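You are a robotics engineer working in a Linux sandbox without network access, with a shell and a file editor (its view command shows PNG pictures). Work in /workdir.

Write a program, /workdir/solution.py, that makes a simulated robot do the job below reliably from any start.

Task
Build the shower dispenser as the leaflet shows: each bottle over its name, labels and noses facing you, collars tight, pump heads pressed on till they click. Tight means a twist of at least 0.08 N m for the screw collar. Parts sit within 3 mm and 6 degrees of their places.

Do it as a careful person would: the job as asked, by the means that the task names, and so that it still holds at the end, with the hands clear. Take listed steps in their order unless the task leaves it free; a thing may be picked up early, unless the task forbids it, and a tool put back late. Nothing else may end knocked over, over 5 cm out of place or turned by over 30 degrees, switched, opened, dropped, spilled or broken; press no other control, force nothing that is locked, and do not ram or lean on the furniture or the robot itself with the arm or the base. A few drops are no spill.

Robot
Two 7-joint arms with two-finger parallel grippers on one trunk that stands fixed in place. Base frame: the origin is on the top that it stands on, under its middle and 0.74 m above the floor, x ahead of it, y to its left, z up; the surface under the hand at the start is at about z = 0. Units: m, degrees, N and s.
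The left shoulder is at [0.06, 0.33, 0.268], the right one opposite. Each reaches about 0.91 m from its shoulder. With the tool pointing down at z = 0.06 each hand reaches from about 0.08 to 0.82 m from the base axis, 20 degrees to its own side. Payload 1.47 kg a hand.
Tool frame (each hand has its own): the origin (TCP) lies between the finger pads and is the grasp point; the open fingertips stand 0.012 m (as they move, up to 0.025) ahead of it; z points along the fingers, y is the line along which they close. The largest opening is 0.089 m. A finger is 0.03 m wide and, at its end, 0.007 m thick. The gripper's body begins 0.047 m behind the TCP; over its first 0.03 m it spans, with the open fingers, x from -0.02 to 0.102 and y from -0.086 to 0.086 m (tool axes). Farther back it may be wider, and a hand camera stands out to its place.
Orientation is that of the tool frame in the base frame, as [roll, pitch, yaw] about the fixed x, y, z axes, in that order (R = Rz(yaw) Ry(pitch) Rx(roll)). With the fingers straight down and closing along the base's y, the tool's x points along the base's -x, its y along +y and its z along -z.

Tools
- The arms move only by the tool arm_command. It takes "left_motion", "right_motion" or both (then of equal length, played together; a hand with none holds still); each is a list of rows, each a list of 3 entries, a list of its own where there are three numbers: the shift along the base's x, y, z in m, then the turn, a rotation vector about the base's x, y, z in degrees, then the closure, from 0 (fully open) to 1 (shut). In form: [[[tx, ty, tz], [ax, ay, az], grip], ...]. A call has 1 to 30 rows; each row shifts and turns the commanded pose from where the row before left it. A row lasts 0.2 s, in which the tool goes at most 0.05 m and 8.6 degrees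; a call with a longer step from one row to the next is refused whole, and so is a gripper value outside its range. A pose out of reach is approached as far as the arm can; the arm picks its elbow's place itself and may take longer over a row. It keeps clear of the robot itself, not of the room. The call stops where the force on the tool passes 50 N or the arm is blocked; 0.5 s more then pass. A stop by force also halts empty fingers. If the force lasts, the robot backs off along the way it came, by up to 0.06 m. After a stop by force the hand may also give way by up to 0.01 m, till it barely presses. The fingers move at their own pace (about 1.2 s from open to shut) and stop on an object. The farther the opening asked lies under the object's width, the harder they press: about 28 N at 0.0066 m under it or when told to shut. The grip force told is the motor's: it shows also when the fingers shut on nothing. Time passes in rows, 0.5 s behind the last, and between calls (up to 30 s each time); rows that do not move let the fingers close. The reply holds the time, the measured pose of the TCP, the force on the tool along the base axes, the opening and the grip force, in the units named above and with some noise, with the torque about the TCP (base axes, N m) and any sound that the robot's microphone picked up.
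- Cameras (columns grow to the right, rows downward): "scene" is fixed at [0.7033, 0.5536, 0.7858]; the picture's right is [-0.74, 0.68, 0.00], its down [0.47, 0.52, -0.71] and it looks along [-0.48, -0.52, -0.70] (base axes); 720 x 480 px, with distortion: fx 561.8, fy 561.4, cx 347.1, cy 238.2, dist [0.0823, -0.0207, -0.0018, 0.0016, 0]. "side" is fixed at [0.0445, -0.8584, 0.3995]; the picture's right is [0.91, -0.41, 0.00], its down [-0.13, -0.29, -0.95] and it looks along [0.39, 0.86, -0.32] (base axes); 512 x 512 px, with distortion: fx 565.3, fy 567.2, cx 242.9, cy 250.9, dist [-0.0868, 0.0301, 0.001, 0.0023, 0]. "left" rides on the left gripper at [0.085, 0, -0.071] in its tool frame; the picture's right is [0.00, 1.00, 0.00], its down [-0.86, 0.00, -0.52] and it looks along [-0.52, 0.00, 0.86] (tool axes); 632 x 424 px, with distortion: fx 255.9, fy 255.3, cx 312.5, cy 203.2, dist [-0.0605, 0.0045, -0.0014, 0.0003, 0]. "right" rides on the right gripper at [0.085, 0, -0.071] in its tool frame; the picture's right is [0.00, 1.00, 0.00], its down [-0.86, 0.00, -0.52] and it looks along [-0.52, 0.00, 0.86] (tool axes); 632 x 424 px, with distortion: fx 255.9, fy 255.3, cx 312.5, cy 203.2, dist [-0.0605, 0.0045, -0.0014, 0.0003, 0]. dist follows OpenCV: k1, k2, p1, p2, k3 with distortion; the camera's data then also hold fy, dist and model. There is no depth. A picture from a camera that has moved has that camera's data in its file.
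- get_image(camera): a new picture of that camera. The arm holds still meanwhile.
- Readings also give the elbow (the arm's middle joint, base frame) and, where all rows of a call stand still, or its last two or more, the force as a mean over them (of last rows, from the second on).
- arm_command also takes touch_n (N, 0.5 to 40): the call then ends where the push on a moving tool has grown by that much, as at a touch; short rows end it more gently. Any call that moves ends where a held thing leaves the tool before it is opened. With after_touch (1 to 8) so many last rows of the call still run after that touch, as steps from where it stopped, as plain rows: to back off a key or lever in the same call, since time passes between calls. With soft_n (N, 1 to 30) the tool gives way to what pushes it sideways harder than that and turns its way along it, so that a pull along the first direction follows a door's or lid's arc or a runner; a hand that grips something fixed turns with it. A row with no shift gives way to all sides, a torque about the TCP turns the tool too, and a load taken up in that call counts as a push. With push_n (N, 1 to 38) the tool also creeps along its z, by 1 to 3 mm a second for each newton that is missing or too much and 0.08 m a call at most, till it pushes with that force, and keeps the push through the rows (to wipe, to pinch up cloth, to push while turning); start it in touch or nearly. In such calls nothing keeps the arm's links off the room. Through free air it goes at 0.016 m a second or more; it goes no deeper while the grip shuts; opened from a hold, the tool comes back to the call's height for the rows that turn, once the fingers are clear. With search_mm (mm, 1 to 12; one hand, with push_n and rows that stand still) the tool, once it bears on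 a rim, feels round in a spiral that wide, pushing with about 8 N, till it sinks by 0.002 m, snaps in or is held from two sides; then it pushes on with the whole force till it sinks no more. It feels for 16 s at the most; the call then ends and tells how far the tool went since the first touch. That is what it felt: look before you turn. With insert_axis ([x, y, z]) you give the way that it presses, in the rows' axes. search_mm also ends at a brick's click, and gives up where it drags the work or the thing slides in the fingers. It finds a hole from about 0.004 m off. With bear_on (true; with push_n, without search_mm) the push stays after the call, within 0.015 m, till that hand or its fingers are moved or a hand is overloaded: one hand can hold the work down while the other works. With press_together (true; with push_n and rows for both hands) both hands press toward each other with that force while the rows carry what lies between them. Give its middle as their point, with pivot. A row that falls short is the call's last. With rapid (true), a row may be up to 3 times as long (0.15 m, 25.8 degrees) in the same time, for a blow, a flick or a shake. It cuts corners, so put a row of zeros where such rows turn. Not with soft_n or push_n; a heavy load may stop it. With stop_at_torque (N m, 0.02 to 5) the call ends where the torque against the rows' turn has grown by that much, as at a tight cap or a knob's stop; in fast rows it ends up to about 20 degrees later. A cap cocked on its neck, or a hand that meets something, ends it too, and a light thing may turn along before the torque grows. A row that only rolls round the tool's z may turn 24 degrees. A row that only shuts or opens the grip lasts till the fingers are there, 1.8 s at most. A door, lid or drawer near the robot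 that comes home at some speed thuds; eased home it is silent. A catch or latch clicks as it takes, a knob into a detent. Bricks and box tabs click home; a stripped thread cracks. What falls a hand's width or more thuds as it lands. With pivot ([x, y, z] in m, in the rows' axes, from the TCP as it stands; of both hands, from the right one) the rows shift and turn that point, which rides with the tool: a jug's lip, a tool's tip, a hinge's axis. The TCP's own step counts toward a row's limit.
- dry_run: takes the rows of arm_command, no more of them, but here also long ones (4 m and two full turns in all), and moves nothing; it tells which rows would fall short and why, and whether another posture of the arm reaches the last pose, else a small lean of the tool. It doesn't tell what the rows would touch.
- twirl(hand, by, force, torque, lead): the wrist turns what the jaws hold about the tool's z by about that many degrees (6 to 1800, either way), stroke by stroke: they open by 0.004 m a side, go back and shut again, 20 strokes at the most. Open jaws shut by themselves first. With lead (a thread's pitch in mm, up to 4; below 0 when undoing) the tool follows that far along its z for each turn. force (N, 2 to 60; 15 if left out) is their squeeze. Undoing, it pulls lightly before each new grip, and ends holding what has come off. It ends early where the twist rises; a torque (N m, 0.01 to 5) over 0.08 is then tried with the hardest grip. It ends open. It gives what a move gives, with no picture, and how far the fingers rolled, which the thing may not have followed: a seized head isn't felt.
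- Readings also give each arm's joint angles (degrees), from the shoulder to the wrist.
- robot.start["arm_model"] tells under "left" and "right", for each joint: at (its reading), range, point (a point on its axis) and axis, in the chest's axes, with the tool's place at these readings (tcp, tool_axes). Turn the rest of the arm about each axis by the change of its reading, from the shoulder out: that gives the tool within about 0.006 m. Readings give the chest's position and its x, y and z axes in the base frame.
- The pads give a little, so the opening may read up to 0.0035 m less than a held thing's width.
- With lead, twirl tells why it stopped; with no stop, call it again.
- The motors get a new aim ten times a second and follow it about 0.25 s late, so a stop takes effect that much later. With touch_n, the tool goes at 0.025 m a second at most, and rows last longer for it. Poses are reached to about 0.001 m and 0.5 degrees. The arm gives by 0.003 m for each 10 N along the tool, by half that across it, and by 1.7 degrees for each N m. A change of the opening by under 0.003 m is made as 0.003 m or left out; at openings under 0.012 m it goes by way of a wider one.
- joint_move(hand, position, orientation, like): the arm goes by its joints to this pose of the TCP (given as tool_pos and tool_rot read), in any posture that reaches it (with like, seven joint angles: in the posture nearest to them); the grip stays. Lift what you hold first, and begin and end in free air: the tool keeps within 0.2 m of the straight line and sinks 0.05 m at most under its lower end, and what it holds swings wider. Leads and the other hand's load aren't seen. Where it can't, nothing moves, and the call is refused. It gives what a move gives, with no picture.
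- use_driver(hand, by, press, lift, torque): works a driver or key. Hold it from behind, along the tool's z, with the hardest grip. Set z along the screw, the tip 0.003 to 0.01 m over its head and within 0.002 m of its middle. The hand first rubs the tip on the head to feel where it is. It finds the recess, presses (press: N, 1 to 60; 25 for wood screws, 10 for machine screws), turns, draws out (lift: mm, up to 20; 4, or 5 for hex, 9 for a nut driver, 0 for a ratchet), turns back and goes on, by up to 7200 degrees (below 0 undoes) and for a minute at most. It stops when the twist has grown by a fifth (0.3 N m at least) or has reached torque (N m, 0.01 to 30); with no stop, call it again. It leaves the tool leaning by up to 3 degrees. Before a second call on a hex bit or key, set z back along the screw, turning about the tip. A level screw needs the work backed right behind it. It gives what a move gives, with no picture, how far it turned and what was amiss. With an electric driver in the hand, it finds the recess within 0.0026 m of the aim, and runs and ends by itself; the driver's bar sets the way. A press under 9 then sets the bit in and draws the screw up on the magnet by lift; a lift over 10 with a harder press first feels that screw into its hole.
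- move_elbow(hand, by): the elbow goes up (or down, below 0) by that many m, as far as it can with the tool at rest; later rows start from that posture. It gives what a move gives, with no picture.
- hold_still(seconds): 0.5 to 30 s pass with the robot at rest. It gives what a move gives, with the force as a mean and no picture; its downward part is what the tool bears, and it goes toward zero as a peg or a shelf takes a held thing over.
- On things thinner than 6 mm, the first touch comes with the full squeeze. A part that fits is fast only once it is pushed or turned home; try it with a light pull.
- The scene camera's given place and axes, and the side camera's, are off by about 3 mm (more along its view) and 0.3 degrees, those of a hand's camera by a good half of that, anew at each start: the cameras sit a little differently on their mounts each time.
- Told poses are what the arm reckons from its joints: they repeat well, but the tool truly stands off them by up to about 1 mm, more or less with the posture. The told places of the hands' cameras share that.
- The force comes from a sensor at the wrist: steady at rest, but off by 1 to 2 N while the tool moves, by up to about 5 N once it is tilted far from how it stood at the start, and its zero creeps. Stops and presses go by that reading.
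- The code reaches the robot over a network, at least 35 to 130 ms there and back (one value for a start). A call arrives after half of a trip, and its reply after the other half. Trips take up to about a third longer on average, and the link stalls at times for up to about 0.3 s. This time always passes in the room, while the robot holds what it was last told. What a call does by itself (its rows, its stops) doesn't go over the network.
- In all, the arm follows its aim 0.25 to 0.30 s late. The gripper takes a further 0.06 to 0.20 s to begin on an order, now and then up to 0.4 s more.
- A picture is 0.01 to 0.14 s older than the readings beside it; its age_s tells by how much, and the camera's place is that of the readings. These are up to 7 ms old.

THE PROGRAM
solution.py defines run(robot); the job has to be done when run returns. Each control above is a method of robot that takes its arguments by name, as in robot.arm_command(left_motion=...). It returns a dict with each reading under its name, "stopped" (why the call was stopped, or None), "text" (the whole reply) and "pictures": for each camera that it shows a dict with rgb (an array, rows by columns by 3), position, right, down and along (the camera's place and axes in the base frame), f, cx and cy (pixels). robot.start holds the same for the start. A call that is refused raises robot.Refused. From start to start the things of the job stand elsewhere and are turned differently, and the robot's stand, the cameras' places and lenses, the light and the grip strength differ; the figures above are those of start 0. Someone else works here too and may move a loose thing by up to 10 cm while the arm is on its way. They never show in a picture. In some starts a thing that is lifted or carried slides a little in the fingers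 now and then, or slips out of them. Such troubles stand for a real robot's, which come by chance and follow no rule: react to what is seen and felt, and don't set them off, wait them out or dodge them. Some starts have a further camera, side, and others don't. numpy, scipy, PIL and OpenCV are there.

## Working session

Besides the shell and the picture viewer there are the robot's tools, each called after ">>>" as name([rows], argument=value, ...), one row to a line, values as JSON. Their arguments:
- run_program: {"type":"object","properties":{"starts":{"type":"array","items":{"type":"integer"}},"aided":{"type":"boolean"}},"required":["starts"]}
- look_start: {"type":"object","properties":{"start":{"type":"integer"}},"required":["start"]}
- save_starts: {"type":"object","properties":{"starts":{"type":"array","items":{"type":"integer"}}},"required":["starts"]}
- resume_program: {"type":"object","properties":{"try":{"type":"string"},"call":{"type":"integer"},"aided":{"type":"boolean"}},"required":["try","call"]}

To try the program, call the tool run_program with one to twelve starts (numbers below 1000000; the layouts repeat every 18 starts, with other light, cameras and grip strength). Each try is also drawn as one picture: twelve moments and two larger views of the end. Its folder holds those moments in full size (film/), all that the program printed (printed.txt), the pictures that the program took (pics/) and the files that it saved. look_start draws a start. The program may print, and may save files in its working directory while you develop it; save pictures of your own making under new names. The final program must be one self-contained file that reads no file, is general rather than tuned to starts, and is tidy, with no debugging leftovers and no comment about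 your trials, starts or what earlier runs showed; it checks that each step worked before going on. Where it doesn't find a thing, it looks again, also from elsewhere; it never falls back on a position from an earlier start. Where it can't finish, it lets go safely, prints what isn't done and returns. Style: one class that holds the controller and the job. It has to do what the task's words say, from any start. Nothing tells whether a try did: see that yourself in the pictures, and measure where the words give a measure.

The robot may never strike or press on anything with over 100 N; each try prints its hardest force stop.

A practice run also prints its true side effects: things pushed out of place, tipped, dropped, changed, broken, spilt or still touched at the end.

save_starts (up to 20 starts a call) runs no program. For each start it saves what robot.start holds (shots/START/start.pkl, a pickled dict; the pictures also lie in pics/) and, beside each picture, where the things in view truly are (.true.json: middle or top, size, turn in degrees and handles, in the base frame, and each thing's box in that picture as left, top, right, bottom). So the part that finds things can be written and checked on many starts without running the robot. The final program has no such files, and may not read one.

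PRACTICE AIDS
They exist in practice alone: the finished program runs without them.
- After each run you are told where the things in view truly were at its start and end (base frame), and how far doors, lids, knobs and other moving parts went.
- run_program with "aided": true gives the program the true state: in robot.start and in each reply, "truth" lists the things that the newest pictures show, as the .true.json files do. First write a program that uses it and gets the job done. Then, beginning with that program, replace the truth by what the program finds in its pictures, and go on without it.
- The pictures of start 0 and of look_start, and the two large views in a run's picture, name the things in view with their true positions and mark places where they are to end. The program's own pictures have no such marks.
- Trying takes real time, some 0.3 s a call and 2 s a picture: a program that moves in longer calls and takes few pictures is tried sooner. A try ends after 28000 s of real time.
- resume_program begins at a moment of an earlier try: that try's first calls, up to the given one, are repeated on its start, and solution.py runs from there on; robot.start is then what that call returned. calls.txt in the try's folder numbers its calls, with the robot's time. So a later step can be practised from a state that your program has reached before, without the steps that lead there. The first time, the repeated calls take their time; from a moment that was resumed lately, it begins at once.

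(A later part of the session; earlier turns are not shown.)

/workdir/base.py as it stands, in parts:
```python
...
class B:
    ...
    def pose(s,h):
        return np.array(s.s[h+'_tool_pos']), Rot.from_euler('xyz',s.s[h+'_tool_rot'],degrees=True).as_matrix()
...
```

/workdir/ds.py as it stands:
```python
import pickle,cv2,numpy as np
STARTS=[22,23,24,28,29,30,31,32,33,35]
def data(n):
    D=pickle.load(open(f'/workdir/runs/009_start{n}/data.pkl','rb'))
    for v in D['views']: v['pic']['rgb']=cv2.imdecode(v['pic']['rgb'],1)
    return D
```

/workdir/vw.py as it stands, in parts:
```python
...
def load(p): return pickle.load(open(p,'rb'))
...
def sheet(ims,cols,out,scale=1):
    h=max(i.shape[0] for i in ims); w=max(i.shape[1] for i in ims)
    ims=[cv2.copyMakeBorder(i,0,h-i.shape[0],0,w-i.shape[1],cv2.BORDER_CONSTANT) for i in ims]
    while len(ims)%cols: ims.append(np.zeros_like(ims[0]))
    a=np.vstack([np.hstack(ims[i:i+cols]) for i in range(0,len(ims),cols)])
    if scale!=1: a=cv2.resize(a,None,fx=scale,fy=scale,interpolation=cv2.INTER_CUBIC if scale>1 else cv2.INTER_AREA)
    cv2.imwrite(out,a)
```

View /workdir/v/a.png

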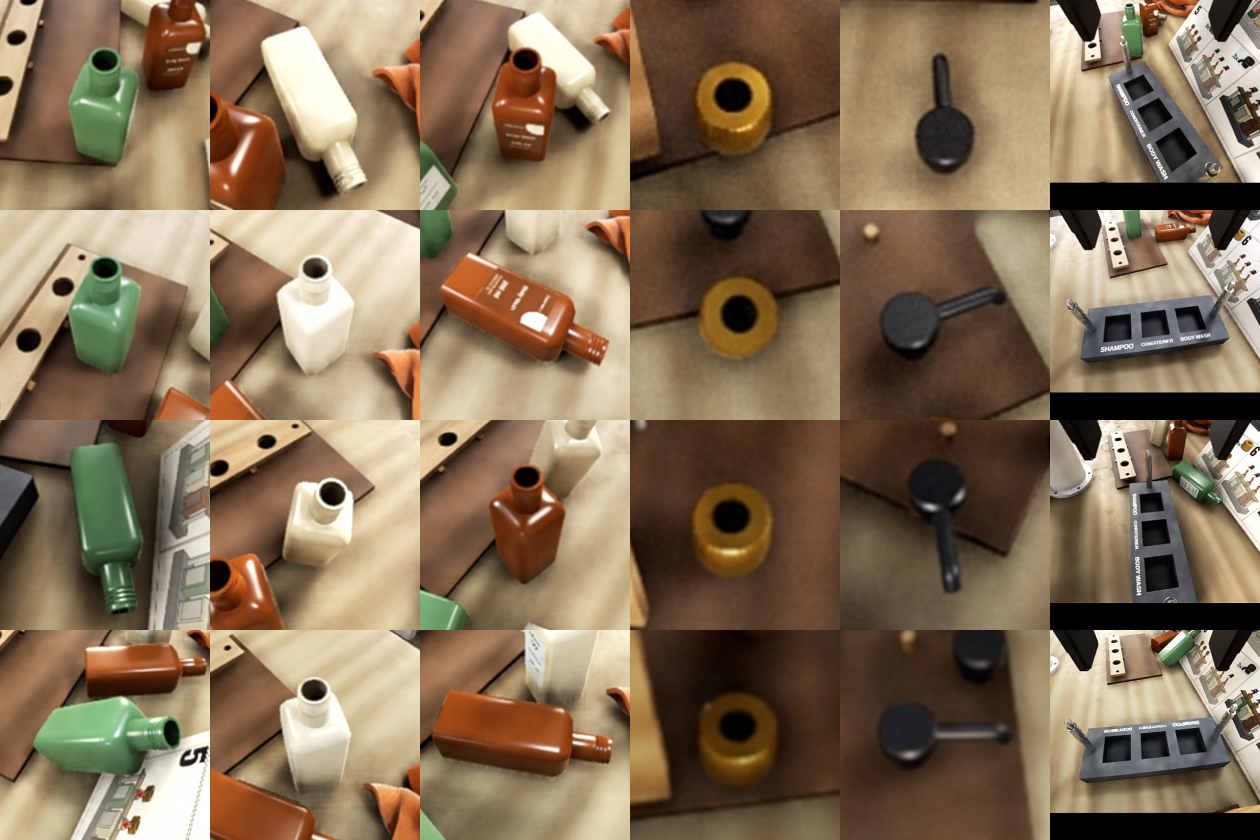

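```bash
cd /workdir; cat > src/a_geom.py <<'E'
"""Builds the shower dispenser: holder, bottles, locking bar, pumps, collars and pump heads.

Every thing is modelled as a few convex solids. The same solids give the outlines that are fitted to
the hand cameras' pictures and the clearances by which grasps and paths are chosen.
"""
import itertools
from types import SimpleNamespace as Record

import cv2
import numpy as np
from scipy import ndimage
from scipy.spatial import ConvexHull
from scipy.spatial.transform import Rotation

MM = 0.001
HANDS = ("left", "right")
X, Y, Z = np.eye(3)


def shift(*offset):
    """Transform that moves by a vector."""
    frame = np.eye(4)
    frame[:3, 3] = np.ravel(offset)
    return frame


def turn(axis, degrees=1.0):
    """Transform that turns about an axis through the origin."""
    frame = np.eye(4)
    frame[:3, :3] = cv2.Rodrigues(np.asarray(axis, float) * np.radians(degrees))[0]
    return frame


def inverse(frame):
    return np.linalg.inv(frame)


def carry(frame, points):
    """Points, given in a frame, in the axes that the frame is given in."""
    return np.asarray(points) @ frame[:3, :3].T + frame[:3, 3]


def unit(vectors):
    return vectors / np.maximum(np.linalg.norm(vectors, axis=-1, keepdims=True), 1e-12)


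def angle(a, b):
    return np.degrees(np.arccos(np.clip(unit(a) @ unit(b), -1, 1)))


def wrap(degrees):
    return (degrees + 180) % 360 - 180


def heading(vector):
    return np.degrees(np.arctan2(vector[1], vector[0]))


def change(start, end):
    """Shift (m) and rotation vector (degrees) from one frame to another."""
    spin = Rotation.from_matrix(end[:3, :3] @ start[:3, :3].T).as_rotvec(degrees=True)
    return end[:3, 3] - start[:3, 3], spin


def moved(frame, offset=(0, 0, 0), spin=(0, 0, 0)):
    """A frame shifted along the base axes and turned about its own origin."""
    result = turn(spin) @ frame
    result[:3, 3] = frame[:3, 3] + offset
    return result


def upright(frame):
    """The frame with its z axis set plumb."""
    plumb = moved(frame, spin=unit(np.cross(frame[:3, 2], Z)) * angle(frame[:3, 2], Z))
    return shift(frame[:3, 3]) @ turn(Z, heading(plumb[:3, 0]))


def ring(z, a, b=None, corner=0.0, x=0.0, y=0.0):
    """Level circle of radius a, or rectangle of half sides a and b, from millimetres."""
    if b is None:
        b = corner = a
    step = 15 if a == corner else 30
    cos, sin = (f(np.radians(np.arange(step / 2, 360, step))) for f in (np.cos, np.sin))
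    across, along = [np.sign(w) * (half - corner) + 1.005 * corner * w for w, half in ((cos, a), (sin, b))]
    return np.unique(np.c_[across + x, along + y, np.full(len(cos), z)], axis=0) * MM


def solid(colour, *rings):
    """Convex hull of some rings, with points strewn over its faces."""
    corners = np.vstack(rings)
    hull = ConvexHull(corners)
    faces = corners[hull.simplices]
    area = np.linalg.norm(np.cross(faces[:, 1] - faces[:, 0], faces[:, 2] - faces[:, 0]), axis=1)
    chance = np.random.default_rng(0)
    picked = faces[chance.choice(len(faces), 200, p=area / area.sum())]
    skin = np.einsum("nk,nkj->nj", chance.dirichlet((1, 1, 1), 200), picked)
    middle = (corners.min(0) + corners.max(0)) / 2
    return Record(colour=colour, corners=corners, skin=skin, area=hull.area, middle=middle, facing=None,
                  planes=np.unique(hull.equations.round(7), axis=0),
                  radius=np.linalg.norm(corners - middle, axis=1).max())


def prism(colour, z0, z1, *section, **place):
    return solid(colour, ring(z0, *section, **place), ring(z1, *section, **place))


def mouth(rim, facing=Z):
    """Rim of a dark opening, seen from the side that it faces."""
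    return Record(colour="hole", corners=rim, middle=rim.mean(0), facing=facing)


def shape(solids, mouths=(), symmetry=1):
    corners = np.vstack([s.corners for s in solids])
    middle = (corners.min(0) + corners.max(0)) / 2
    return Record(solids=solids, mouths=list(mouths), symmetry=symmetry, colour=solids[0].colour, corners=corners,
                  middle=middle, radius=np.linalg.norm(corners - middle, axis=1).max())


E
cat > core.py <<'E'
exec(open('/workdir/src/a_geom.py').read())
def project(view, points):
    local = carry(view.inward, points)
    flat = local[..., :2] / np.maximum(local[..., 2:], 1e-3)
    x, y = flat[..., 0], flat[..., 1]
    square = np.minimum(x * x + y * y, 3.0)
    k1, k2, p1, p2, k3 = view.dist
    gain = 1 + square * (k1 + square * (k2 + square * k3)) + 2 * (p1 * y + p2 * x)
    return (flat * gain[..., None] + square[..., None] * np.array([p2, p1])) * view.focal + view.centre
def mkview(v):
    p=v['pic']; cam=shift(p['position']); cam[:3,:3]=Rotation.from_matrix(np.array([p['right'],p['down'],p['along']]).T).as_matrix()
    tool=None
    if 'pose' in v: tool=shift(v['pose'][0]); tool[:3,:3]=v['pose'][1]
    return Record(rgb=p['rgb'],told=cam,camera=cam,inward=inverse(cam),focal=np.array([p['f'],p['fy']]),centre=np.array([p['cx'],p['cy']]),dist=p['dist'],hand=v.get('hand'),tool=tool,tag=v.get('tag'),opening=v.get('open'))
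E
cat > /tmp/a.py <<'E'
import ds,numpy as np,cv2
from core import *
np.set_printoptions(linewidth=200,precision=2,suppress=True)
G=np.stack(np.meshgrid(np.arange(.1,.55,.01),np.arange(-.5,.5,.01),[0]),-1).reshape(-1,3)
for n in ds.STARTS:
    D=ds.data(n); out={'left':[],'right':[]}
    for v in map(mkview,D['views']):
        uv=project(v,G); ok=(uv>0).all(1)&(uv[:,0]<631)&(uv[:,1]<423); c=v.rgb[uv[ok,1].astype(int),uv[ok,0].astype(int)].astype(float)+1
        L=np.log(c); a=L[:,0]-L[:,1]; b=L[:,2]-L[:,1]; l=L.mean(1)
        m=(abs(a-.08)<.12)&(abs(b+.25)<.22)&(l>np.log(70))
        out[v.hand].append((np.median(a[m]),np.median(b[m]),np.exp(np.median(l[m])),m.mean()))
    print(n,*[f"{h[0]} {np.mean(o,0)} sd {np.std(o,0)}" for h,o in out.items()])
print(D['views'][0]['pic']['right'],D['views'][0]['pic']['position'],D['views'][0]['pic'].keys())
E
python /tmp/a.py
```

```text
22 l [  0.11  -0.24 170.18   0.61] sd [ 0.01  0.03 14.39  0.06] r [  0.11  -0.21 175.97   0.52] sd [ 0.02  0.05 15.05  0.08]
23 l [  0.12  -0.23 156.1    0.62] sd [ 0.01  0.02 16.26  0.06] r [  0.12  -0.17 183.89   0.55] sd [ 0.01  0.03 13.36  0.09]
24 l [  0.09  -0.18 186.03   0.66] sd [ 0.01  0.02 15.55  0.08] r [  0.08  -0.19 162.55   0.65] sd [0.01 0.04 9.89 0.06]
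28 l [  0.12  -0.24 180.33   0.57] sd [ 0.02  0.05 19.05  0.09] r [  0.12  -0.22 166.12   0.48] sd [ 0.02  0.06 19.47  0.08]
29 l [  0.13  -0.24 155.41   0.49] sd [ 0.02  0.05 18.82  0.08] r [  0.11  -0.22 156.42   0.5 ] sd [ 0.02  0.04 14.81  0.08]
30 l [  0.1   -0.23 165.76   0.63] sd [ 0.02  0.04 15.81  0.1 ] r [  0.15  -0.19 194.64   0.34] sd [ 0.02  0.06 11.54  0.08]
31 l [  0.1   -0.29 198.2    0.66] sd [ 0.02  0.02 14.84  0.04] r [  0.14  -0.3  158.99   0.56] sd [ 0.02  0.04 11.61  0.08]
32 l [  0.09  -0.23 172.63   0.65] sd [ 0.01  0.02 13.48  0.05] r [  0.09  -0.21 156.87   0.66] sd [0.01 0.03 9.01 0.06]
33 l [  0.11  -0.22 176.23   0.56] sd [ 0.01  0.02 13.16  0.06] r [  0.07  -0.19 159.78   0.55] sd [0.01 0.02 9.27 0.06]
35 l [  0.06  -0.18 160.16   0.67] sd [0.   0.01 8.1  0.05] r [  0.08  -0.17 172.44   0.66] sd [0.01 0.02 9.9  0.06]
[-1.    0.01  0.  ] [ 0.36 -0.14  0.42] dict_keys(['position', 'right', 'down', 'along', 'f', 'cx', 'cy', 'fy', 'dist', 'model', 'age_s', 'rgb'])
```

```bash
cd /workdir; cat > src/b_shapes.py <<'E'
def bottle_shape(colour):
    body = solid(colour, ring(0, 21, 21, 4), ring(3, 23, 23, 6), ring(98, 23, 23, 6), ring(104, 20.5, 20.5, 7),
                 ring(109, 13))
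    return shape([body, prism(colour, 108, 135, 10.8)], [mouth(ring(135, 8.5))], symmetry=4)


def hand_shape(opening):
    """Gripper and wrist in the tool frame, at an opening in metres."""
    half = opening / MM / 2
    tip = fingertip(opening) / MM
    pieces = []
    for side in (1, -1):
        pieces += [
            solid("black", ring(tip, 15, 3.5, y=side * (half + 3.5)), ring(tip - 10, 15, 3.5, y=side * (half + 3.5)),
                  ring(tip - 24, 15, 7.5, y=side * (half + 7.5)), ring(tip - 37, 15, 7.5, y=side * (half + 7.5))),
            solid("black", ring(tip - 37, 15, 8, y=side * (half + 9)), ring(tip - 61, 15, 16, y=side * (half + 20)),
                  ring(tip - 76, 8, 26, y=side * (half + 24)))]
    pieces += [solid("white", ring(-47, 20, 40), ring(-60, 25, 52), ring(-90, 30, 52), ring(-150, 37, 52, 30)),
               prism("white", -121, -83, 15, 18, x=-44), prism("black", -103, -63, 19, 15, x=93),
               solid("black", ring(-125, 10, 10, x=42), ring(-85, 10, 10, x=80)),
               prism("white", -185, -150, 38, 54, 36), prism("white", -295, -185, 42)]
    return shape(pieces)


def fingertip(opening):
    """How far the fingertips stand ahead of the TCP."""
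    return np.sqrt(0.055 ** 2 - (opening / 2 - 0.009) ** 2) - 0.030


BOTTLES = ("green", "cream", "brown")
POCKETS = np.array([-66, 0, 66])
SHAPES = {
    "holder": shape([prism("slate", 0, 35, 125, 45, 1)]
                    + [prism("steel", z0, z1, r, x=x) for x in (-110, 110) for z0, z1, r in ((35, 121, 6), (121, 135, 4))],
                    [mouth(ring(35, 24, 24, x=x)) for x in POCKETS], symmetry=2),
    **{colour: bottle_shape(colour) for colour in BOTTLES},
    "bar": shape([prism("wood", 0, 8, 122, 20)], [mouth(ring(8, 12.2, x=x)) for x in POCKETS]
                 + [mouth(ring(8, 4.8, x=x)) for x in (-110, 110)], symmetry=2),
    "pump": shape([prism("white", 0, 2, 11), prism("white", -30, 0, 7.5), prism("white", -118, -30, 2.5),
                   prism("black", 2, 14, 7), prism("black", 14, 34, 4)], symmetry=0),
    "collar": shape([solid("gold", ring(0, 16), ring(21.5, 16), ring(23, 14.5))], [mouth(ring(23, 7.7))], symmetry=0),
    "head": shape([solid("black", ring(12, 12), ring(20.5, 12), ring(22, 10.5)), prism("black", 0, 12, 8),
                   prism("black", 14, 21, 3.7, 16.5, 3, y=-26.5), prism("black", 10, 14, 3, y=-40)]),
    "bottle board": shape([prism("board", 0, 8, 135, 80)]
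                          + [prism("wood", 8, 16, 3, 26, x=x, y=-45) for x in (-33, 33)]),
    "pump board": shape([prism("board", 0, 8, 95, 100), prism("wood", 8, 130, 90, 20, y=70)]),
    "leaflet": shape([solid("white", ring(0, 210, 96), ring(265, 210, 3, y=60))]),
}


def project(view, points):
    """Pixel places of points in a view."""
    local = carry(view.inward, points)
    flat = local[..., :2] / np.maximum(local[..., 2:], 1e-3)
    x, y = flat[..., 0], flat[..., 1]
    square = np.minimum(x * x + y * y, 3.0)
    k1, k2, p1, p2, k3 = view.dist
    gain = 1 + square * (k1 + square * (k2 + square * k3)) + 2 * (p1 * y + p2 * x)
    return (flat * gain[..., None] + square[..., None] * np.array([p2, p1])) * view.focal + view.centre


def in_picture(view, pixels, border=2):
    return ((pixels > border) & (pixels < np.array(view.image.shape[1::-1]) - 1 - border)).all(-1)


def sample(image, pixels):
    """Image values at a table of pixel places."""
    return cv2.remap(image, pixels.astype(np.float32), None, cv2.INTER_LINEAR, borderMode=cv2.BORDER_REPLICATE)


def pierce(piece, origin, rays):
    """At which multiple of each ray it enters a solid; infinite where it misses."""
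    depth = np.full(len(rays), np.inf)
    toward = piece.middle - origin
    along = unit(rays) @ toward
    close = (toward @ toward - along ** 2 < piece.radius ** 2) & (along > -piece.radius)
    if close.any():
        slope = rays[close] @ piece.planes[:, :3].T + 1e-15
        cross = -(piece.planes[:, :3] @ origin + piece.planes[:, 3]) / slope
        enter, leave = np.where(slope < 0, cross, 0).max(1), np.where(slope > 0, cross, np.inf).min(1)
        depth[close] = np.where((enter < leave) & (enter > 0), enter, np.inf)
    return depth


def gap(things, points, reach=0.03):
    """Distance of each point from the nearest thing, up to the reach; below zero inside."""
    distance = np.full(len(points), reach)
    for thing in things:
        local = carry(inverse(thing.pose), points)
        near = np.flatnonzero(np.linalg.norm(local - thing.shape.middle, axis=1) < thing.shape.radius + reach)
        for piece in thing.shape.solids if len(near) else ():
            close = near[np.linalg.norm(local[near] - piece.middle, axis=1) < piece.radius + reach]
            outside = (local[close] @ piece.planes[:, :3].T + piece.planes[:, 3]).max(1, initial=-1)
            distance[close] = np.minimum(distance[close], outside)
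    return distance


def middle_of(thing):
    return carry(thing.pose, thing.shape.middle)


def outline(thing, view, others):
    """Points on a thing's visible outline: place, outward direction in the picture, colour inside."""
    to_camera = view.inward @ thing.pose
    eye = inverse(to_camera)[:3, 3]
    pieces = thing.shape.solids + [m for m in thing.shape.mouths if unit(eye - m.middle) @ m.facing > 0.25]
    points, normals, owners = [], [], []
    for index, piece in enumerate(pieces):
        local = carry(to_camera, piece.corners)
        if local[:, 2].min() < 0.01:
            continue
        flat = local[:, :2] / local[:, 2:] * view.focal
        order = cv2.convexHull(flat.astype(np.float32), returnPoints=False).ravel()
        order = np.r_[order, order[0]]
        sides = np.diff(flat[order], axis=0)
        run = np.r_[0, np.cumsum(np.linalg.norm(sides, axis=1))]
        count = int(np.clip(run[-1] / 3, 6, 110))
        at = np.interp((np.arange(count) + 0.5) / count * run[-1], run, np.arange(len(run)))
        side = at.astype(int)
        first, second = piece.corners[order[side]], piece.corners[order[side + 1]]
        points.append(first + (second - first) * (at - side)[:, None])
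        normals.append(unit(sides[side][:, ::-1] * [1, -1]))
        owners.append(np.full(count, index))
    if not points:
        return np.zeros((0, 3)), np.zeros((0, 2)), np.zeros(0, str)
    points, normals, owners = carry(thing.pose, np.vstack(points)), np.vstack(normals), np.concatenate(owners)
    colours = np.array([piece.colour for piece in pieces])[owners]
    local = carry(view.inward, points)
    beside = local + 1.5 * np.c_[normals / view.focal, np.zeros(len(local))] * local[:, 2:]
    keep = in_picture(view, project(view, points), 5)
    for other in [thing] + others:
        frame = inverse(view.inward @ other.pose)
        for index, piece in enumerate(other.shape.solids):
            depth = pierce(piece, frame[:3, 3], beside @ frame[:3, :3].T)
            hidden = (depth < 0.985) | (np.isfinite(depth) & (colours == piece.colour))
            keep &= ~hidden | ((owners == index) & (other is thing))
    return points[keep], normals[keep], colours[keep]


E
cat > core.py <<'E'
for f in ('a_geom','b_shapes'): exec(open(f'/workdir/src/{f}.py').read())
np.set_printoptions(linewidth=200,precision=2,suppress=True)
def mkview(v):
    p=v['pic']; cam=shift(p['position']); cam[:3,:3]=Rotation.from_matrix(np.array([p['right'],p['down'],p['along']]).T).as_matrix()
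    tool=shift(v['pose'][0]); tool[:3,:3]=v['pose'][1]
    return Record(rgb=p['rgb'],image=cv2.GaussianBlur(p['rgb'].astype(np.float32),(0,0),.6),told=cam,camera=cam,inward=inverse(cam),focal=np.array([p['f'],p['fy']]),centre=np.array([p['cx'],p['cy']]),dist=p['dist'],hand=v.get('hand'),tool=tool,tag=v.get('tag'),
       fingers=Record(kind='hand',shape=hand_shape(v['open']),pose=tool))
KIND={'slate holder':'holder','square green bottle':'green','square cream bottle':'cream','square brown bottle':'brown','locking bar':'bar','dip-tube pump':'pump','screw collar':'collar','pump head':'head','dispenser leaflet':'leaflet','pump board':'pump board','bottle board':'bottle board'}
def truthings(T):
    out=[]
    for t in T:
        if t['name'] not in KIND: continue
        k=KIND[t['name']]; s=SHAPES[k]
        out.append(Record(kind=k,shape=s,pose=shift(t['centre'])@turn(Z,t['yaw'])@shift(-s.middle),tilt=t['tilt'],centre=np.array(t['centre']),yaw=t['yaw']))
    return out
def draw(view,things,others,c,half,size=300,rot=True,col=(255,0,255)):
    uv=project(view,np.array(c)); k=2*half/size
    M=np.array([[k,0,uv[0]-half],[0,k,uv[1]-half]])
    im=cv2.warpAffine(np.ascontiguousarray(view.rgb[:,:,::-1]),M,(size,size),flags=cv2.INTER_CUBIC|cv2.WARP_INVERSE_MAP)
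    for t in things:
        P,N,C=outline(t,view,[o for o in others if o is not t]+[view.fingers])
        for p in (project(view,P)-uv+half)/k: cv2.circle(im,(int(p[0]*16),int(p[1]*16)),14,col,-1,cv2.LINE_AA,4)
    return im[::-1,::-1].copy() if rot else im
E
cat > /tmp/a.py <<'E'
import ds,vw
from core import *
D=ds.data(24); V=[mkview(v) for v in D['views']]; T=[t for t in truthings(D['truth']) if t.tilt==0]
g=lambda k:[t for t in T if t.kind==k][0]
ims=[draw(V[i],T,T,middle_of(g(k)),h,420) for i,k,h in ((2,'leaflet',250),(3,'leaflet',200),(1,'bottle board',110),(6,'pump board',110),(9,'pump board',110),(7,'pump board',110))]
vw.sheet(ims,3,'v/a.png')
E
python /tmp/a.py
```

```text
(no output)
```

View /workdir/v/a.png

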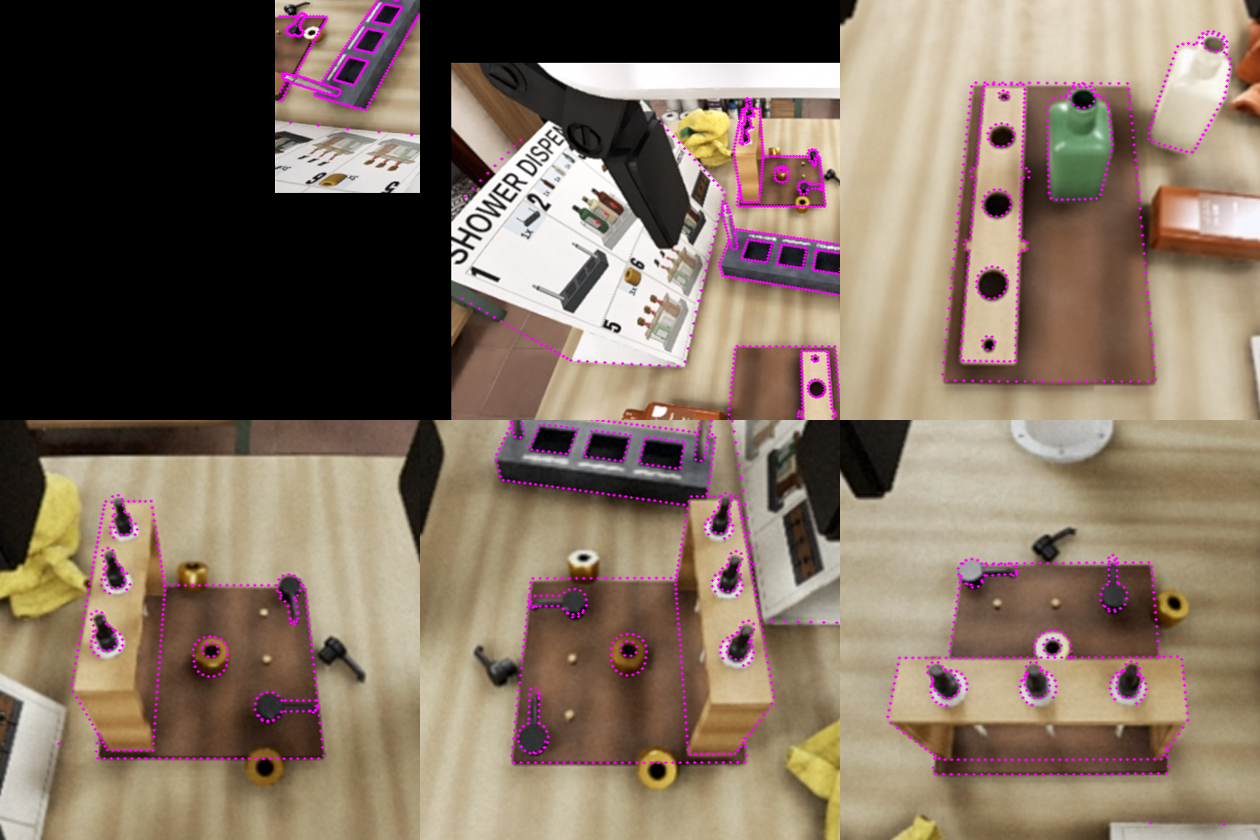

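```bash
cd /workdir; python - <<'E'
s=open('src/b_shapes.py').read()
s=s.replace('''    "leaflet": shape([solid("white", ring(0, 210, 96), ring(265, 210, 3, y=60))]),''','''    "leaflet": shape([solid("paper", ring(2, 210, 2, y=-94), ring(265, 210, 2, y=94)), prism("paper", 0, 3, 210, 96)]),''')
open('src/b_shapes.py','w').write(s)
E
cat > src/c_fit.py <<'E'
def find_edges(view, points, normals, colours, reach):
    """How many pixels outward the picture's edge lies from each outline point, and how sure that is."""
    steps = np.arange(-reach - 2, reach + 2.1, 0.5)
    line = project(view, points)[:, None] + steps[:, None] * normals[:, None]
    profile = sample(view.image, line)
    slope = np.linalg.norm(profile[:, 2:] - profile[:, :-2], axis=2)[:, 2:-2]
    slope /= np.sqrt(profile.mean(2)[:, 3:-3] + 20)
    own = np.ones(line.shape[:2])
    for colour in set(colours) & set(view.maps):
        own[colours == colour] = sample(view.maps[colour], line[colours == colour])
    inside, outside = own[:, :-8], own[:, 8:]
    known = np.isin(colours, list(view.maps))[:, None]
    match = np.where(known, 0.12 + inside * (1 - 0.8 * outside), 0.6)
    before, here, after = slope[:, :-2], slope[:, 1:-1], slope[:, 2:]
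    merit = np.tanh(here / 2.5) * match * (here >= before) * (here >= after)
    best = np.argmax(merit * np.exp(-0.5 * (steps[4:-4] / reach) ** 2), axis=1)
    before, here, after, merit = (a[np.arange(len(best)), best] for a in (before, here, after, merit))
    peak = 0.25 * (after - before) / np.maximum(2 * here - before - after, 1e-6)
    return steps[4:-4][best] + np.clip(peak, -0.25, 0.25), merit


def leverage(view, points, normals, frame):
    """Pixels that outline points move outward for each shift along and turn about a frame's axes."""
    local = carry(view.inward, points)
    pull = normals * view.focal / local[:, 2:]
    pull = np.c_[pull, -(pull * local[:, :2]).sum(1) / local[:, 2]] @ view.inward[:3, :3]
    return np.c_[pull @ frame[:3, :3], np.cross(points - frame[:3, 3], pull) @ frame[:3, :3]]


def twist(values):
    return shift(values[:3]) @ turn(np.degrees(values[3:]))


def spread(*values):
    """Prior deviations of a pose from three millimetres and three degrees."""
    return np.r_[np.array(values[:3]) * MM, np.radians(values[3:])]


FREE = spread(15, 15, 15, 20, 20, 20)
LEVEL = spread(15, 15, 0.05, 0.02, 0.02, 20)
MOUNT = spread(2, 2, 2, 0.25, 0.25, 0.25)


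def fit(things, views, others, priors, reaches=(6, 4, 3, 2, 2), axes=None, trims=None):
    """Moves things till their outlines lie on the pictures' edges; with trims, the cameras too.

    A prior holds along the given axes, else along the base axes through the thing's middle.
    """
    frames = [shift(middle_of(t)) if axes is None else axes for t in things]
    origins = [t.pose for t in things]
    weights = np.concatenate(list(priors) + [MOUNT] * 2) ** -2.0
    state = np.zeros(len(weights))
    mounts = dict(trims or {})
    for reach in reaches:
        rows, misses, merits, owners = [], [], [], []
        for (index, thing), view in itertools.product(enumerate(things), views):
            points, normals, colours = outline(thing, view, [o for o in others + [view.fingers] if o is not thing])
            if len(points) < 5:
                continue
            miss, merit = find_edges(view, points, normals, colours, reach)
            row = np.zeros((len(points), len(state)))
            row[:, 6 * index:6 * index + 6] = leverage(view, points, normals, frames[index])
            if trims:
                column = 6 * (len(things) + HANDS.index(view.hand))
                row[:, column:column + 6] = -leverage(view, points, normals, view.camera)
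            rows.append(row), misses.append(miss), merits.append(merit), owners.append(np.full(len(miss), index))
        if not rows:
            return [0.0] * len(things)
        rows, misses, merits, owners = (np.concatenate(a) for a in (rows, misses, merits, owners))
        step = np.zeros(len(state))
        for scale in reach * np.array([0.8, 0.5, 0.3, 0.3]):
            trust = merits / (1 + ((misses - rows @ step) / scale) ** 2) ** 2
            step = np.linalg.solve(rows.T * trust @ rows + np.diag(weights), rows.T @ (trust * misses) - weights * state)
        state += step
        for index, thing in enumerate(things):
            thing.pose = frames[index] @ twist(state[6 * index:6 * index + 6]) @ inverse(frames[index]) @ origins[index]
        if trims:
            for hand, values in zip(HANDS, state[-12:].reshape(2, 6)):
                trims[hand] = mounts[hand] @ twist(values)
            for view in views:
                view.camera = view.told @ trims[view.hand]
                view.inward = inverse(view.camera)
    agreement = merits * np.exp(-0.5 * ((misses - rows @ step) / 0.8) ** 2)
    return [agreement[owners == index].sum() / ((owners == index).sum() + 10) for index in range(len(things))]


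E
sed -i "s/for f in ('a_geom','b_shapes')/for f in ('a_geom','b_shapes','c_fit')/; s/Record(rgb=p\['rgb'\],/Record(maps={},rgb=p['rgb'],/" core.py
cat > lab.py <<'E'
# fit all things from their true places, with camera trims; saves /workdir/v/fit{n}.pkl
import ds,pickle,sys,time
from core import *
def tilted(t,V,T):
    best=None; s=t.shape
    near=sorted(V,key=lambda v:np.linalg.norm(v.camera[:3,3]-t.centre)+(not in_picture(v,project(v,t.centre),30)))[:5]
    for az in range(0,360,20 if t.tilt<170 else 360):
      for dy in ((0,) if t.kind=='collar' or t.tilt<40 else (0,90,180,270) if t.kind=='head' else (0,)):
        ax=turn(Z,az)[:3,0]
        R=turn(ax,t.tilt)@turn(Z,(t.yaw if t.tilt<40 else az+dy) if t.tilt<170 else t.yaw)
        for R in ([R] if t.tilt<170 else [turn(Z,a)@R for a in range(0,360,30)]):
          c=Record(kind=t.kind,shape=s,pose=shift(t.centre)@R@shift(-s.middle))
          q=fit([c],near,[o for o in T if o.tilt==0],[spread(2,2,2,15,15,15)],(4,3,2))[0]
          if best is None or q>best[0]: best=(q,c.pose)
    t.pose=best[1]
for n in map(int,sys.argv[1:]):
    t0=time.time(); D=ds.data(n); V=[mkview(v) for v in D['views']]; T=truthings(D['truth']); trims={h:np.eye(4) for h in HANDS}
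    U=[t for t in T if t.tilt==0]; A=[t for t in U if t.kind in('holder','bar','green','brown','pump board','bottle board')]
    fit(A,V,U,[spread(1,1,.05,.02,.02,1)]*len(A),(4,3,2,2),trims=trims)
    for t in T:
        if t.tilt: tilted(t,V,T)
    q=[fit([t],V,T,[spread(3,3,3,5,5,5)],(3,2,2))[0] for t in T]
    print(n,round(time.time()-t0),*[np.r_[trims[h][:3,3]*1e3,change(np.eye(4),trims[h])[1]] for h in HANDS])
    pickle.dump(dict(trims=trims,poses=[t.pose for t in T],q=q),open(f'v/fit{n}.pkl','wb'))
E
cat >> core.py <<'E'
def labelled(n):
    import ds,pickle
    D=ds.data(n); V=[mkview(v) for v in D['views']]; T=truthings(D['truth']); F=pickle.load(open(f'/workdir/v/fit{n}.pkl','rb'))
    for t,p,q in zip(T,F['poses'],F['q']): t.pose=p; t.q=q
    for v in V: v.camera=v.told@F['trims'][v.hand]; v.inward=inverse(v.camera)
    return V,T
E
export OMP_NUM_THREADS=1 OPENBLAS_NUM_THREADS=1; python lab.py 22 23 24 28 29 & python lab.py 30 31 32 33 35; wait
cat > /tmp/a.py <<'E'
import ds
from core import *
R={}
for n in ds.STARTS:
    V,T=labelled(n)
    for t in T: R.setdefault((t.kind,t.tilt>0),[]).append(np.r_[(middle_of(t)-t.centre)*1e3,angle(t.pose[:3,2],Z)-t.tilt,t.q])
for k,v in sorted(R.items()): print(k,len(v),np.mean(v,0),np.std(v,0))
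E
python /tmp/a.py
```

```text
30 7 [ 0.41  3.25  1.26  0.01  0.19 -0.21] [ 1.2   3.   -2.62 -0.12  0.02 -0.02]
31 8 [ 1.25 -0.87  2.16  0.06  0.07  0.03] [-1.46  1.63 -0.12  0.16  0.24  0.19]
32 6 [-1.13  1.27  3.71 -0.1   0.33 -0.18] [-0.5  -0.74  2.19 -0.17  0.56  0.04]
33 6 [ 0.74  1.01 -0.57 -0.08 -0.22  0.21] [-1.02  1.12  1.24 -0.13  0.01 -0.02]
35 8 [ 1.14  0.11  1.45 -0.13  0.33 -0.27] [ 1.31  2.15  0.1   0.13  0.16 -0.11]
22 8 [ 0.21  1.56  0.23  0.04  0.03 -0.04] [ 0.56  1.2   0.56 -0.16 -0.14  0.06]
23 8 [-0.31 -0.48  0.55 -0.07 -0.    0.08] [-0.6   0.42 -0.55 -0.18  0.01  0.16]
24 9 [ 0.48 -0.32  0.4  -0.16  0.06 -0.04] [ 0.87  0.86 -1.4  -0.13 -0.03 -0.01]
28 7 [ 1.14 -1.77  0.1  -0.02  0.09 -0.  ] [ 1.14  2.12 -2.67  0.01  0.3  -0.  ]
29 8 [ 0.55 -0.36  0.37 -0.03  0.02  0.26] [-0.6   0.85  2.22 -0.    0.01 -0.12]
('bar', False) 10 [-0.33  0.28 -0.16  2.56  0.4 ] [0.43 0.26 0.15 0.71 0.03]
('bottle board', False) 10 [ 0.26  0.42 -0.09  0.48  0.38] [0.51 0.4  0.43 0.12 0.03]
('brown', False) 7 [ 0.21  0.24 -0.38  0.25  0.3 ] [0.23 0.43 0.25 0.14 0.03]
('brown', True) 3 [-0.04 -0.09 -1.38  1.02  0.29] [0.34 1.02 0.92 1.91 0.04]
('collar', False) 21 [0.18 0.1  0.3  1.86 0.31] [0.65 0.47 0.19 0.92 0.03]
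('collar', True) 9 [-0.06  0.24 -0.55  2.28  0.33] [0.39 0.53 0.62 1.4  0.03]
('cream', False) 8 [-0.04  0.01 -0.82  0.23  0.35] [0.54 0.29 0.42 0.06 0.02]
('cream', True) 2 [-0.44  0.69  0.45 -0.31  0.36] [0.26 0.44 0.31 0.22 0.05]
('green', False) 7 [ 0.05 -0.07 -0.61  0.3   0.31] [0.16 0.43 0.46 0.1  0.02]
('green', True) 3 [-0.26  1.16  0.23  0.28  0.32] [0.61 0.7  0.48 0.11 0.01]
('head', False) 23 [ 0.23  0.07 -0.01  1.68  0.31] [0.6  0.53 0.55 1.24 0.04]
('head', True) 7 [ 0.02 -0.08  0.11 -2.32  0.36] [0.76 0.5  0.68 2.28 0.03]
('holder', False) 10 [-0.07  0.27  0.28  0.12  0.38] [0.4  0.47 0.12 0.06 0.03]
('leaflet', False) 10 [1.38 0.88 1.96 0.76 0.39] [0.73 0.68 0.51 0.23 0.02]
('pump', False) 30 [-0.06 -0.01  0.72  1.16  0.34] [0.92 1.05 0.32 0.52 0.04]
('pump board', False) 10 [ 0.14 -0.11 -0.27  0.32  0.37] [0.44 0.54 0.18 0.08 0.02]
```

```bash
cd /workdir; cat > /tmp/a.py <<'E'
import ds
from core import *
R={}
for n in ds.STARTS:
    V,T=labelled(n)
    for t in T:
        for v in V:
            d=np.linalg.norm(middle_of(t)-v.camera[:3,3])
            if d>(0.33 if t.shape.radius<.08 else .6): continue
            P,N,C=outline(t,v,[o for o in T if o is not t]+[v.fingers])
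            if len(P)<5: continue
            m,w=find_edges(v,P,N,C,3 if t.kind!='leaflet' else 6); L=leverage(v,P,N,t.pose)[:,:3]; g=np.linalg.norm(L,axis=1); u=L/g[:,None]; loc=carry(inverse(t.pose),P)*1e3
            for a,b,c,e,f in zip(m/g*1e3,w,C,u,loc):
                if b<.2: continue
                k='bottle' if t.kind in BOTTLES else t.kind
                ax='z+' if e[2]>.6 else 'z-' if e[2]<-.6 else 'r' if abs(e[2])<.35 else None
                if ax is None: continue
                if ax=='r' and t.kind in('holder','bar','leaflet','pump board','bottle board'): ax='x' if abs(e[0])>abs(e[1]) else 'y'
                if k=='head' and f[1]<-14: k='nose' if f[1]>-37 else 'tip'
                if c=='hole': key=(k,'hole',int(abs(f[0])>100))
                else: key=(k,ax,int(round(f[2]/(bs:={'bottle':8,'head':4,'nose':4,'tip':4,'collar':5,'pump':5,'holder':12,'bar':8}.get(k,30)))*bs))
                R.setdefault(key,[]).append(a)
last=None
for k,v in sorted(R.items()):
    if len(v)>60:
        if k[:2]!=last: print('\n',*k[:2],end=': ')
        last=k[:2]; print(f'{k[2]}={np.median(v):.1f}',end=' ')
E
python /tmp/a.py
```

```text
 bar hole: 0=-0.5 1=-0.6 
 bar x: 0=0.1 8=0.3 
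 bar y: 0=-0.2 8=0.1 
 bar z+: 8=-0.1 
 bar z-: 0=0.2 
 bottle hole: 0=-0.3 
 bottle r: 0=0.1 8=-0.4 16=-0.4 24=-0.4 32=-0.3 40=-0.3 48=-0.3 56=-0.4 64=-0.4 72=-0.4 80=-0.4 88=-0.4 96=-0.5 112=0.1 120=-0.0 128=-0.1 136=-0.2 
 bottle z+: 104=-1.8 136=-0.3 
 bottle z-: 0=0.0 
 bottle board x: 0=-0.2 30=0.9 
 bottle board y: 0=-0.2 30=-1.0 
 bottle board z+: 0=-0.5 30=0.4 
 bottle board z-: 0=-0.3 
 collar hole: 0=-0.6 
 collar r: 0=-0.5 5=-0.3 10=-0.3 15=-0.5 20=-0.5 
 collar z+: 20=-0.0 25=0.1 
 collar z-: 0=-0.6 
 head r: 0=0.1 4=0.0 12=-0.4 16=-0.3 20=-0.2 
 head z+: 20=-0.1 24=-0.1 
 head z-: 0=-0.0 12=-0.5 
 holder hole: 0=-0.5 
 holder x: 0=-0.4 12=-0.2 24=-0.2 36=0.0 48=0.0 60=0.0 72=-0.0 84=0.0 96=-0.0 108=0.1 120=-0.1 132=-0.4 
 holder y: 0=-0.4 12=-0.3 24=-0.2 36=-0.1 48=-0.0 60=0.1 72=0.2 84=0.2 96=0.2 108=0.1 120=-0.0 132=-0.4 
 holder z+: 36=-0.2 120=-0.3 132=-1.2 
 holder z-: 0=-1.2 36=-0.3 
 leaflet x: 0=0.4 30=0.8 60=1.0 90=1.5 120=0.7 150=-0.2 
 leaflet y: 0=0.1 
 leaflet z+: 0=0.1 270=0.0 
 leaflet z-: 0=0.1 
 nose r: 12=-0.7 16=-0.5 20=-1.1 
 nose z+: 20=-1.8 
 nose z-: 12=-0.7 16=-0.4 
 pump r: 0=-0.2 5=-0.5 10=-0.4 15=-0.2 20=-0.4 25=-0.3 30=-0.3 35=-0.4 
 pump z+: 0=-0.4 15=-0.0 35=-0.8 
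 pump z-: 0=-0.2 
 pump board x: 0=-0.1 30=-0.1 60=-0.1 90=-0.1 120=-0.0 
 pump board y: 0=-0.2 30=-0.4 60=-0.3 90=-0.4 120=-0.0 
 pump board z+: 0=-0.5 120=0.1 
 pump board z-: 0=-0.6 
 tip r: 8=-0.0 12=-0.2 16=-0.7 20=-1.2 
```

```bash
cd /workdir; python - <<'E'
s=open('src/c_fit.py').read()
s=s.replace("    slope /= np.sqrt(profile.mean(2)[:, 3:-3] + 20)\n","")
s=s.replace("merit = np.tanh(here / 2.5) * match","merit = np.tanh(here / 2.5 / np.sqrt(profile.mean(2)[:, 4:-4] + 20)) * match")
open('src/c_fit.py','w').write(s)
s=open('src/b_shapes.py').read()
s=s.replace("ring(98, 23, 23, 6), ring(104, 20.5, 20.5, 7),\n                 ring(109, 13))","ring(96, 23, 23, 6), ring(102, 20.5, 20.5, 7),\n                 ring(107, 13))").replace("prism(colour, 108, 135, 10.8)","prism(colour, 106, 135, 10.8)")
s=s.replace('prism("black", 14, 21, 3.7, 16.5, 3, y=-26.5), prism("black", 10, 14, 3, y=-40)','solid("black", ring(14.2, 2, 16, 2, y=-26), ring(17, 3.4, 16.5, 3, y=-26.5), ring(19.8, 2, 15, 2, y=-25)),\n                   prism("black", 10, 15, 3, y=-40)')
open('src/b_shapes.py','w').write(s)
E
cp /tmp/a.py res.py; export OMP_NUM_THREADS=1 OPENBLAS_NUM_THREADS=1; python lab.py 22 23 24 28 29 >/dev/null & python lab.py 30 31 32 33 35; wait; python res.py | egrep "^ (bar|bottle|collar|head|nose|tip|pump|holder) (r|hole|z|y)"
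```

```text
30 7 [ 0.12  3.05  1.51 -0.02  0.24 -0.21] [ 1.27  2.97 -2.54 -0.13  0.   -0.03]
31 7 [ 1.21 -0.85  2.2   0.06  0.07  0.04] [-1.43  1.67 -0.03  0.16  0.23  0.18]
32 6 [-1.15  1.08  4.01 -0.11  0.33 -0.16] [-0.27 -0.76  2.51 -0.15  0.53  0.02]
33 6 [ 0.73  0.9  -0.53 -0.09 -0.22  0.22] [-1.    1.09  1.33 -0.13  0.01 -0.03]
35 7 [ 0.96  0.1   1.82 -0.13  0.36 -0.24] [ 1.58  1.87  0.41  0.11  0.11 -0.13]
 bar hole: 0=-0.2 1=-0.3 
 bar y: 0=-0.8 8=0.0 
 bar z+: 8=-0.3 
 bar z-: 0=-0.1 
 bottle hole: 0=-0.2 
 bottle r: 0=0.1 8=-0.5 16=-0.5 24=-0.5 32=-0.4 40=-0.4 48=-0.4 56=-0.4 64=-0.4 72=-0.5 80=-0.4 88=-0.5 96=-0.3 112=0.1 120=0.0 128=-0.0 136=-0.2 
 bottle z+: 104=-1.0 136=-0.2 
 bottle z-: 0=-0.1 
 collar hole: 0=-0.3 
 collar r: 0=-0.5 5=-0.3 10=-0.3 15=-0.5 20=-0.7 
 collar z+: 20=0.0 25=0.1 
 collar z-: 0=-0.7 
 head r: 0=0.2 4=0.3 12=-0.3 16=-0.2 20=-0.1 
 head z+: 20=0.1 24=-0.0 
 head z-: 0=0.1 12=-0.5 
 holder hole: 0=-0.2 
 holder y: 0=-0.3 12=-0.0 24=0.0 36=-0.0 48=0.0 60=0.1 72=0.2 84=0.2 96=0.2 108=0.2 120=-0.0 132=-0.4 
 holder z+: 36=-0.2 120=-0.3 132=-1.3 
 holder z-: 0=-1.0 36=-0.1 
 nose r: 16=-0.0 
 nose z+: 20=-0.1 
 nose z-: 16=-0.1 
 pump r: 0=-0.2 5=-0.3 10=-0.3 15=-0.1 20=-0.2 25=-0.2 30=-0.2 35=-0.3 
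 pump z+: 0=-0.3 15=0.2 35=-0.8 
 pump z-: 0=-0.1 
 tip r: 8=-0.2 12=-0.1 16=-0.3 
 tip z+: 16=-1.5 20=-1.3 
```

```bash
cd /workdir; sed -i 's/ring(0, 21, 21, 4), ring(3, 23, 23, 6), ring(96, 23, 23, 6), ring(102, 20.5, 20.5, 7)/ring(0, 21, 21, 5), ring(3, 23, 23, 7), ring(96, 23, 23, 7), ring(102, 20, 20, 8)/; s/ring(0, 16), ring(21.5, 16), ring(23, 14.5)/ring(0, 15.7), ring(21.5, 15.7), ring(23, 14.5)/; s/ring(23, 7.7)/ring(23, 7.5)/' src/b_shapes.py
cat > px.py <<'E'
import ds,pickle
from core import *
out=[]
for n in ds.STARTS:
    V,T=labelled(n)
    for v in V:
        U=np.stack(np.meshgrid(np.arange(2,630,2),np.arange(2,422,2)),-1).astype(float); sh=U.shape[:2]
        K=np.array([[v.focal[0],0,v.centre[0]],[0,v.focal[1],v.centre[1]],[0,0,1]])
        nn=cv2.undistortPoints(U.reshape(-1,1,2),K,np.array(v.dist,float)).reshape(-1,2); rays=np.c_[nn,np.ones(len(nn))]@v.camera[:3,:3].T; o=v.camera[:3,3]
        d=np.where(rays[:,2]<0,-o[2]/np.minimum(rays[:,2],-1e-6),9); G=o+rays*d[:,None]
        lab=np.where((G[:,0]>.13)&(G[:,0]<.5)&(G[:,1]>-.45)&(G[:,1]<.33),'table','other').astype('U12'); best=np.full(len(d),np.inf)
        for t in T+[v.fingers]:
            I=inverse(t.pose); r=rays@I[:3,:3].T; oo=carry(I,o)
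            for s in t.shape.solids:
                e=pierce(s,oo,r); m=e<best; best[m]=e[m]; c=s.colour
                if t.kind=='hand': c='skip'
                if t.kind=='pump board' and c=='wood': 
                    lab[m]=np.where((oo[2]+r[m,2]*e[m])>.122,'rack','skip'); continue
                if t.kind=='pump' and s.middle[2]<0: c='skip'
                lab[m]=c
            for s in t.shape.mouths:
                e=(s.middle[2]-oo[2])/r[:,2]; P=oo+r*e[:,None]; m=(abs(P-s.middle)[:,:2]<np.ptp(s.corners,axis=0)[:2]/2).all(1)&(abs(e-best)<.003)
                if t.kind!='holder': lab[m]='skip'
        names,L=np.unique(lab,return_inverse=True); L=L.reshape(sh); pure=(ndimage.minimum_filter(L,2)==ndimage.maximum_filter(L,2)).ravel()
        c=v.image[2:422:2,2:630:2].reshape(-1,3); tab=np.median(c[lab=='table'],0) if (lab=='table').sum()>500 else np.array([190,172,138.])
        for k in names:
            if k=='skip': continue
            i=np.flatnonzero(pure&(lab==k))
            if len(i): out.append((n,k,len(i),c[np.random.choice(i,min(len(i),600 if k in('other','table') else 150),replace=False)],tab))
pickle.dump(out,open('v/px.pkl','wb'))
E
python px.py; cat > /tmp/a.py <<'E'
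import pickle,numpy as np,cv2,vw
O=pickle.load(open('v/px.pkl','rb'))
col=dict(green=(0,160,0),cream=(255,0,255),brown=(0,0,220),gold=(0,200,255),black=(0,0,0),slate=(200,80,0),wood=(0,120,160),rack=(0,120,160),board=(60,60,120),white=(255,200,0),paper=(200,200,120),table=(130,200,130),other=(215,215,215))
ims=[]
def feat(c):
    s=c.sum(1)+45; return (c[:,0]-c[:,1])/s,(c[:,1]-c[:,2])/s,c.mean(1)/255
for ax in (0,1,2):
    im=np.full((420,420,3),255,np.uint8); pts=[]
    for k in col:
        c=np.vstack([o[3] for o in O if o[1]==k]); c=c[np.random.choice(len(c),12000 if k=='other' else 1800)]; a,b,l=feat(c)
        x,y=((a+.2)/.7,(b+.08)/.45) if ax==0 else ((b+.08)/.45,l) if ax==1 else ((a+.2)/.7,l)
        pts+=[(k!='other',np.random.rand(),int(u*419),int(419-w*419),col[k]) for u,w in zip(np.clip(x,0,1),np.clip(y,0,1))]
    for _,_,x,y,c in sorted(pts): im[y,x]=c
    ims.append(im)
vw.sheet(ims,3,'v/a.png')
E
python /tmp/a.py
```

```text
(no output)
```

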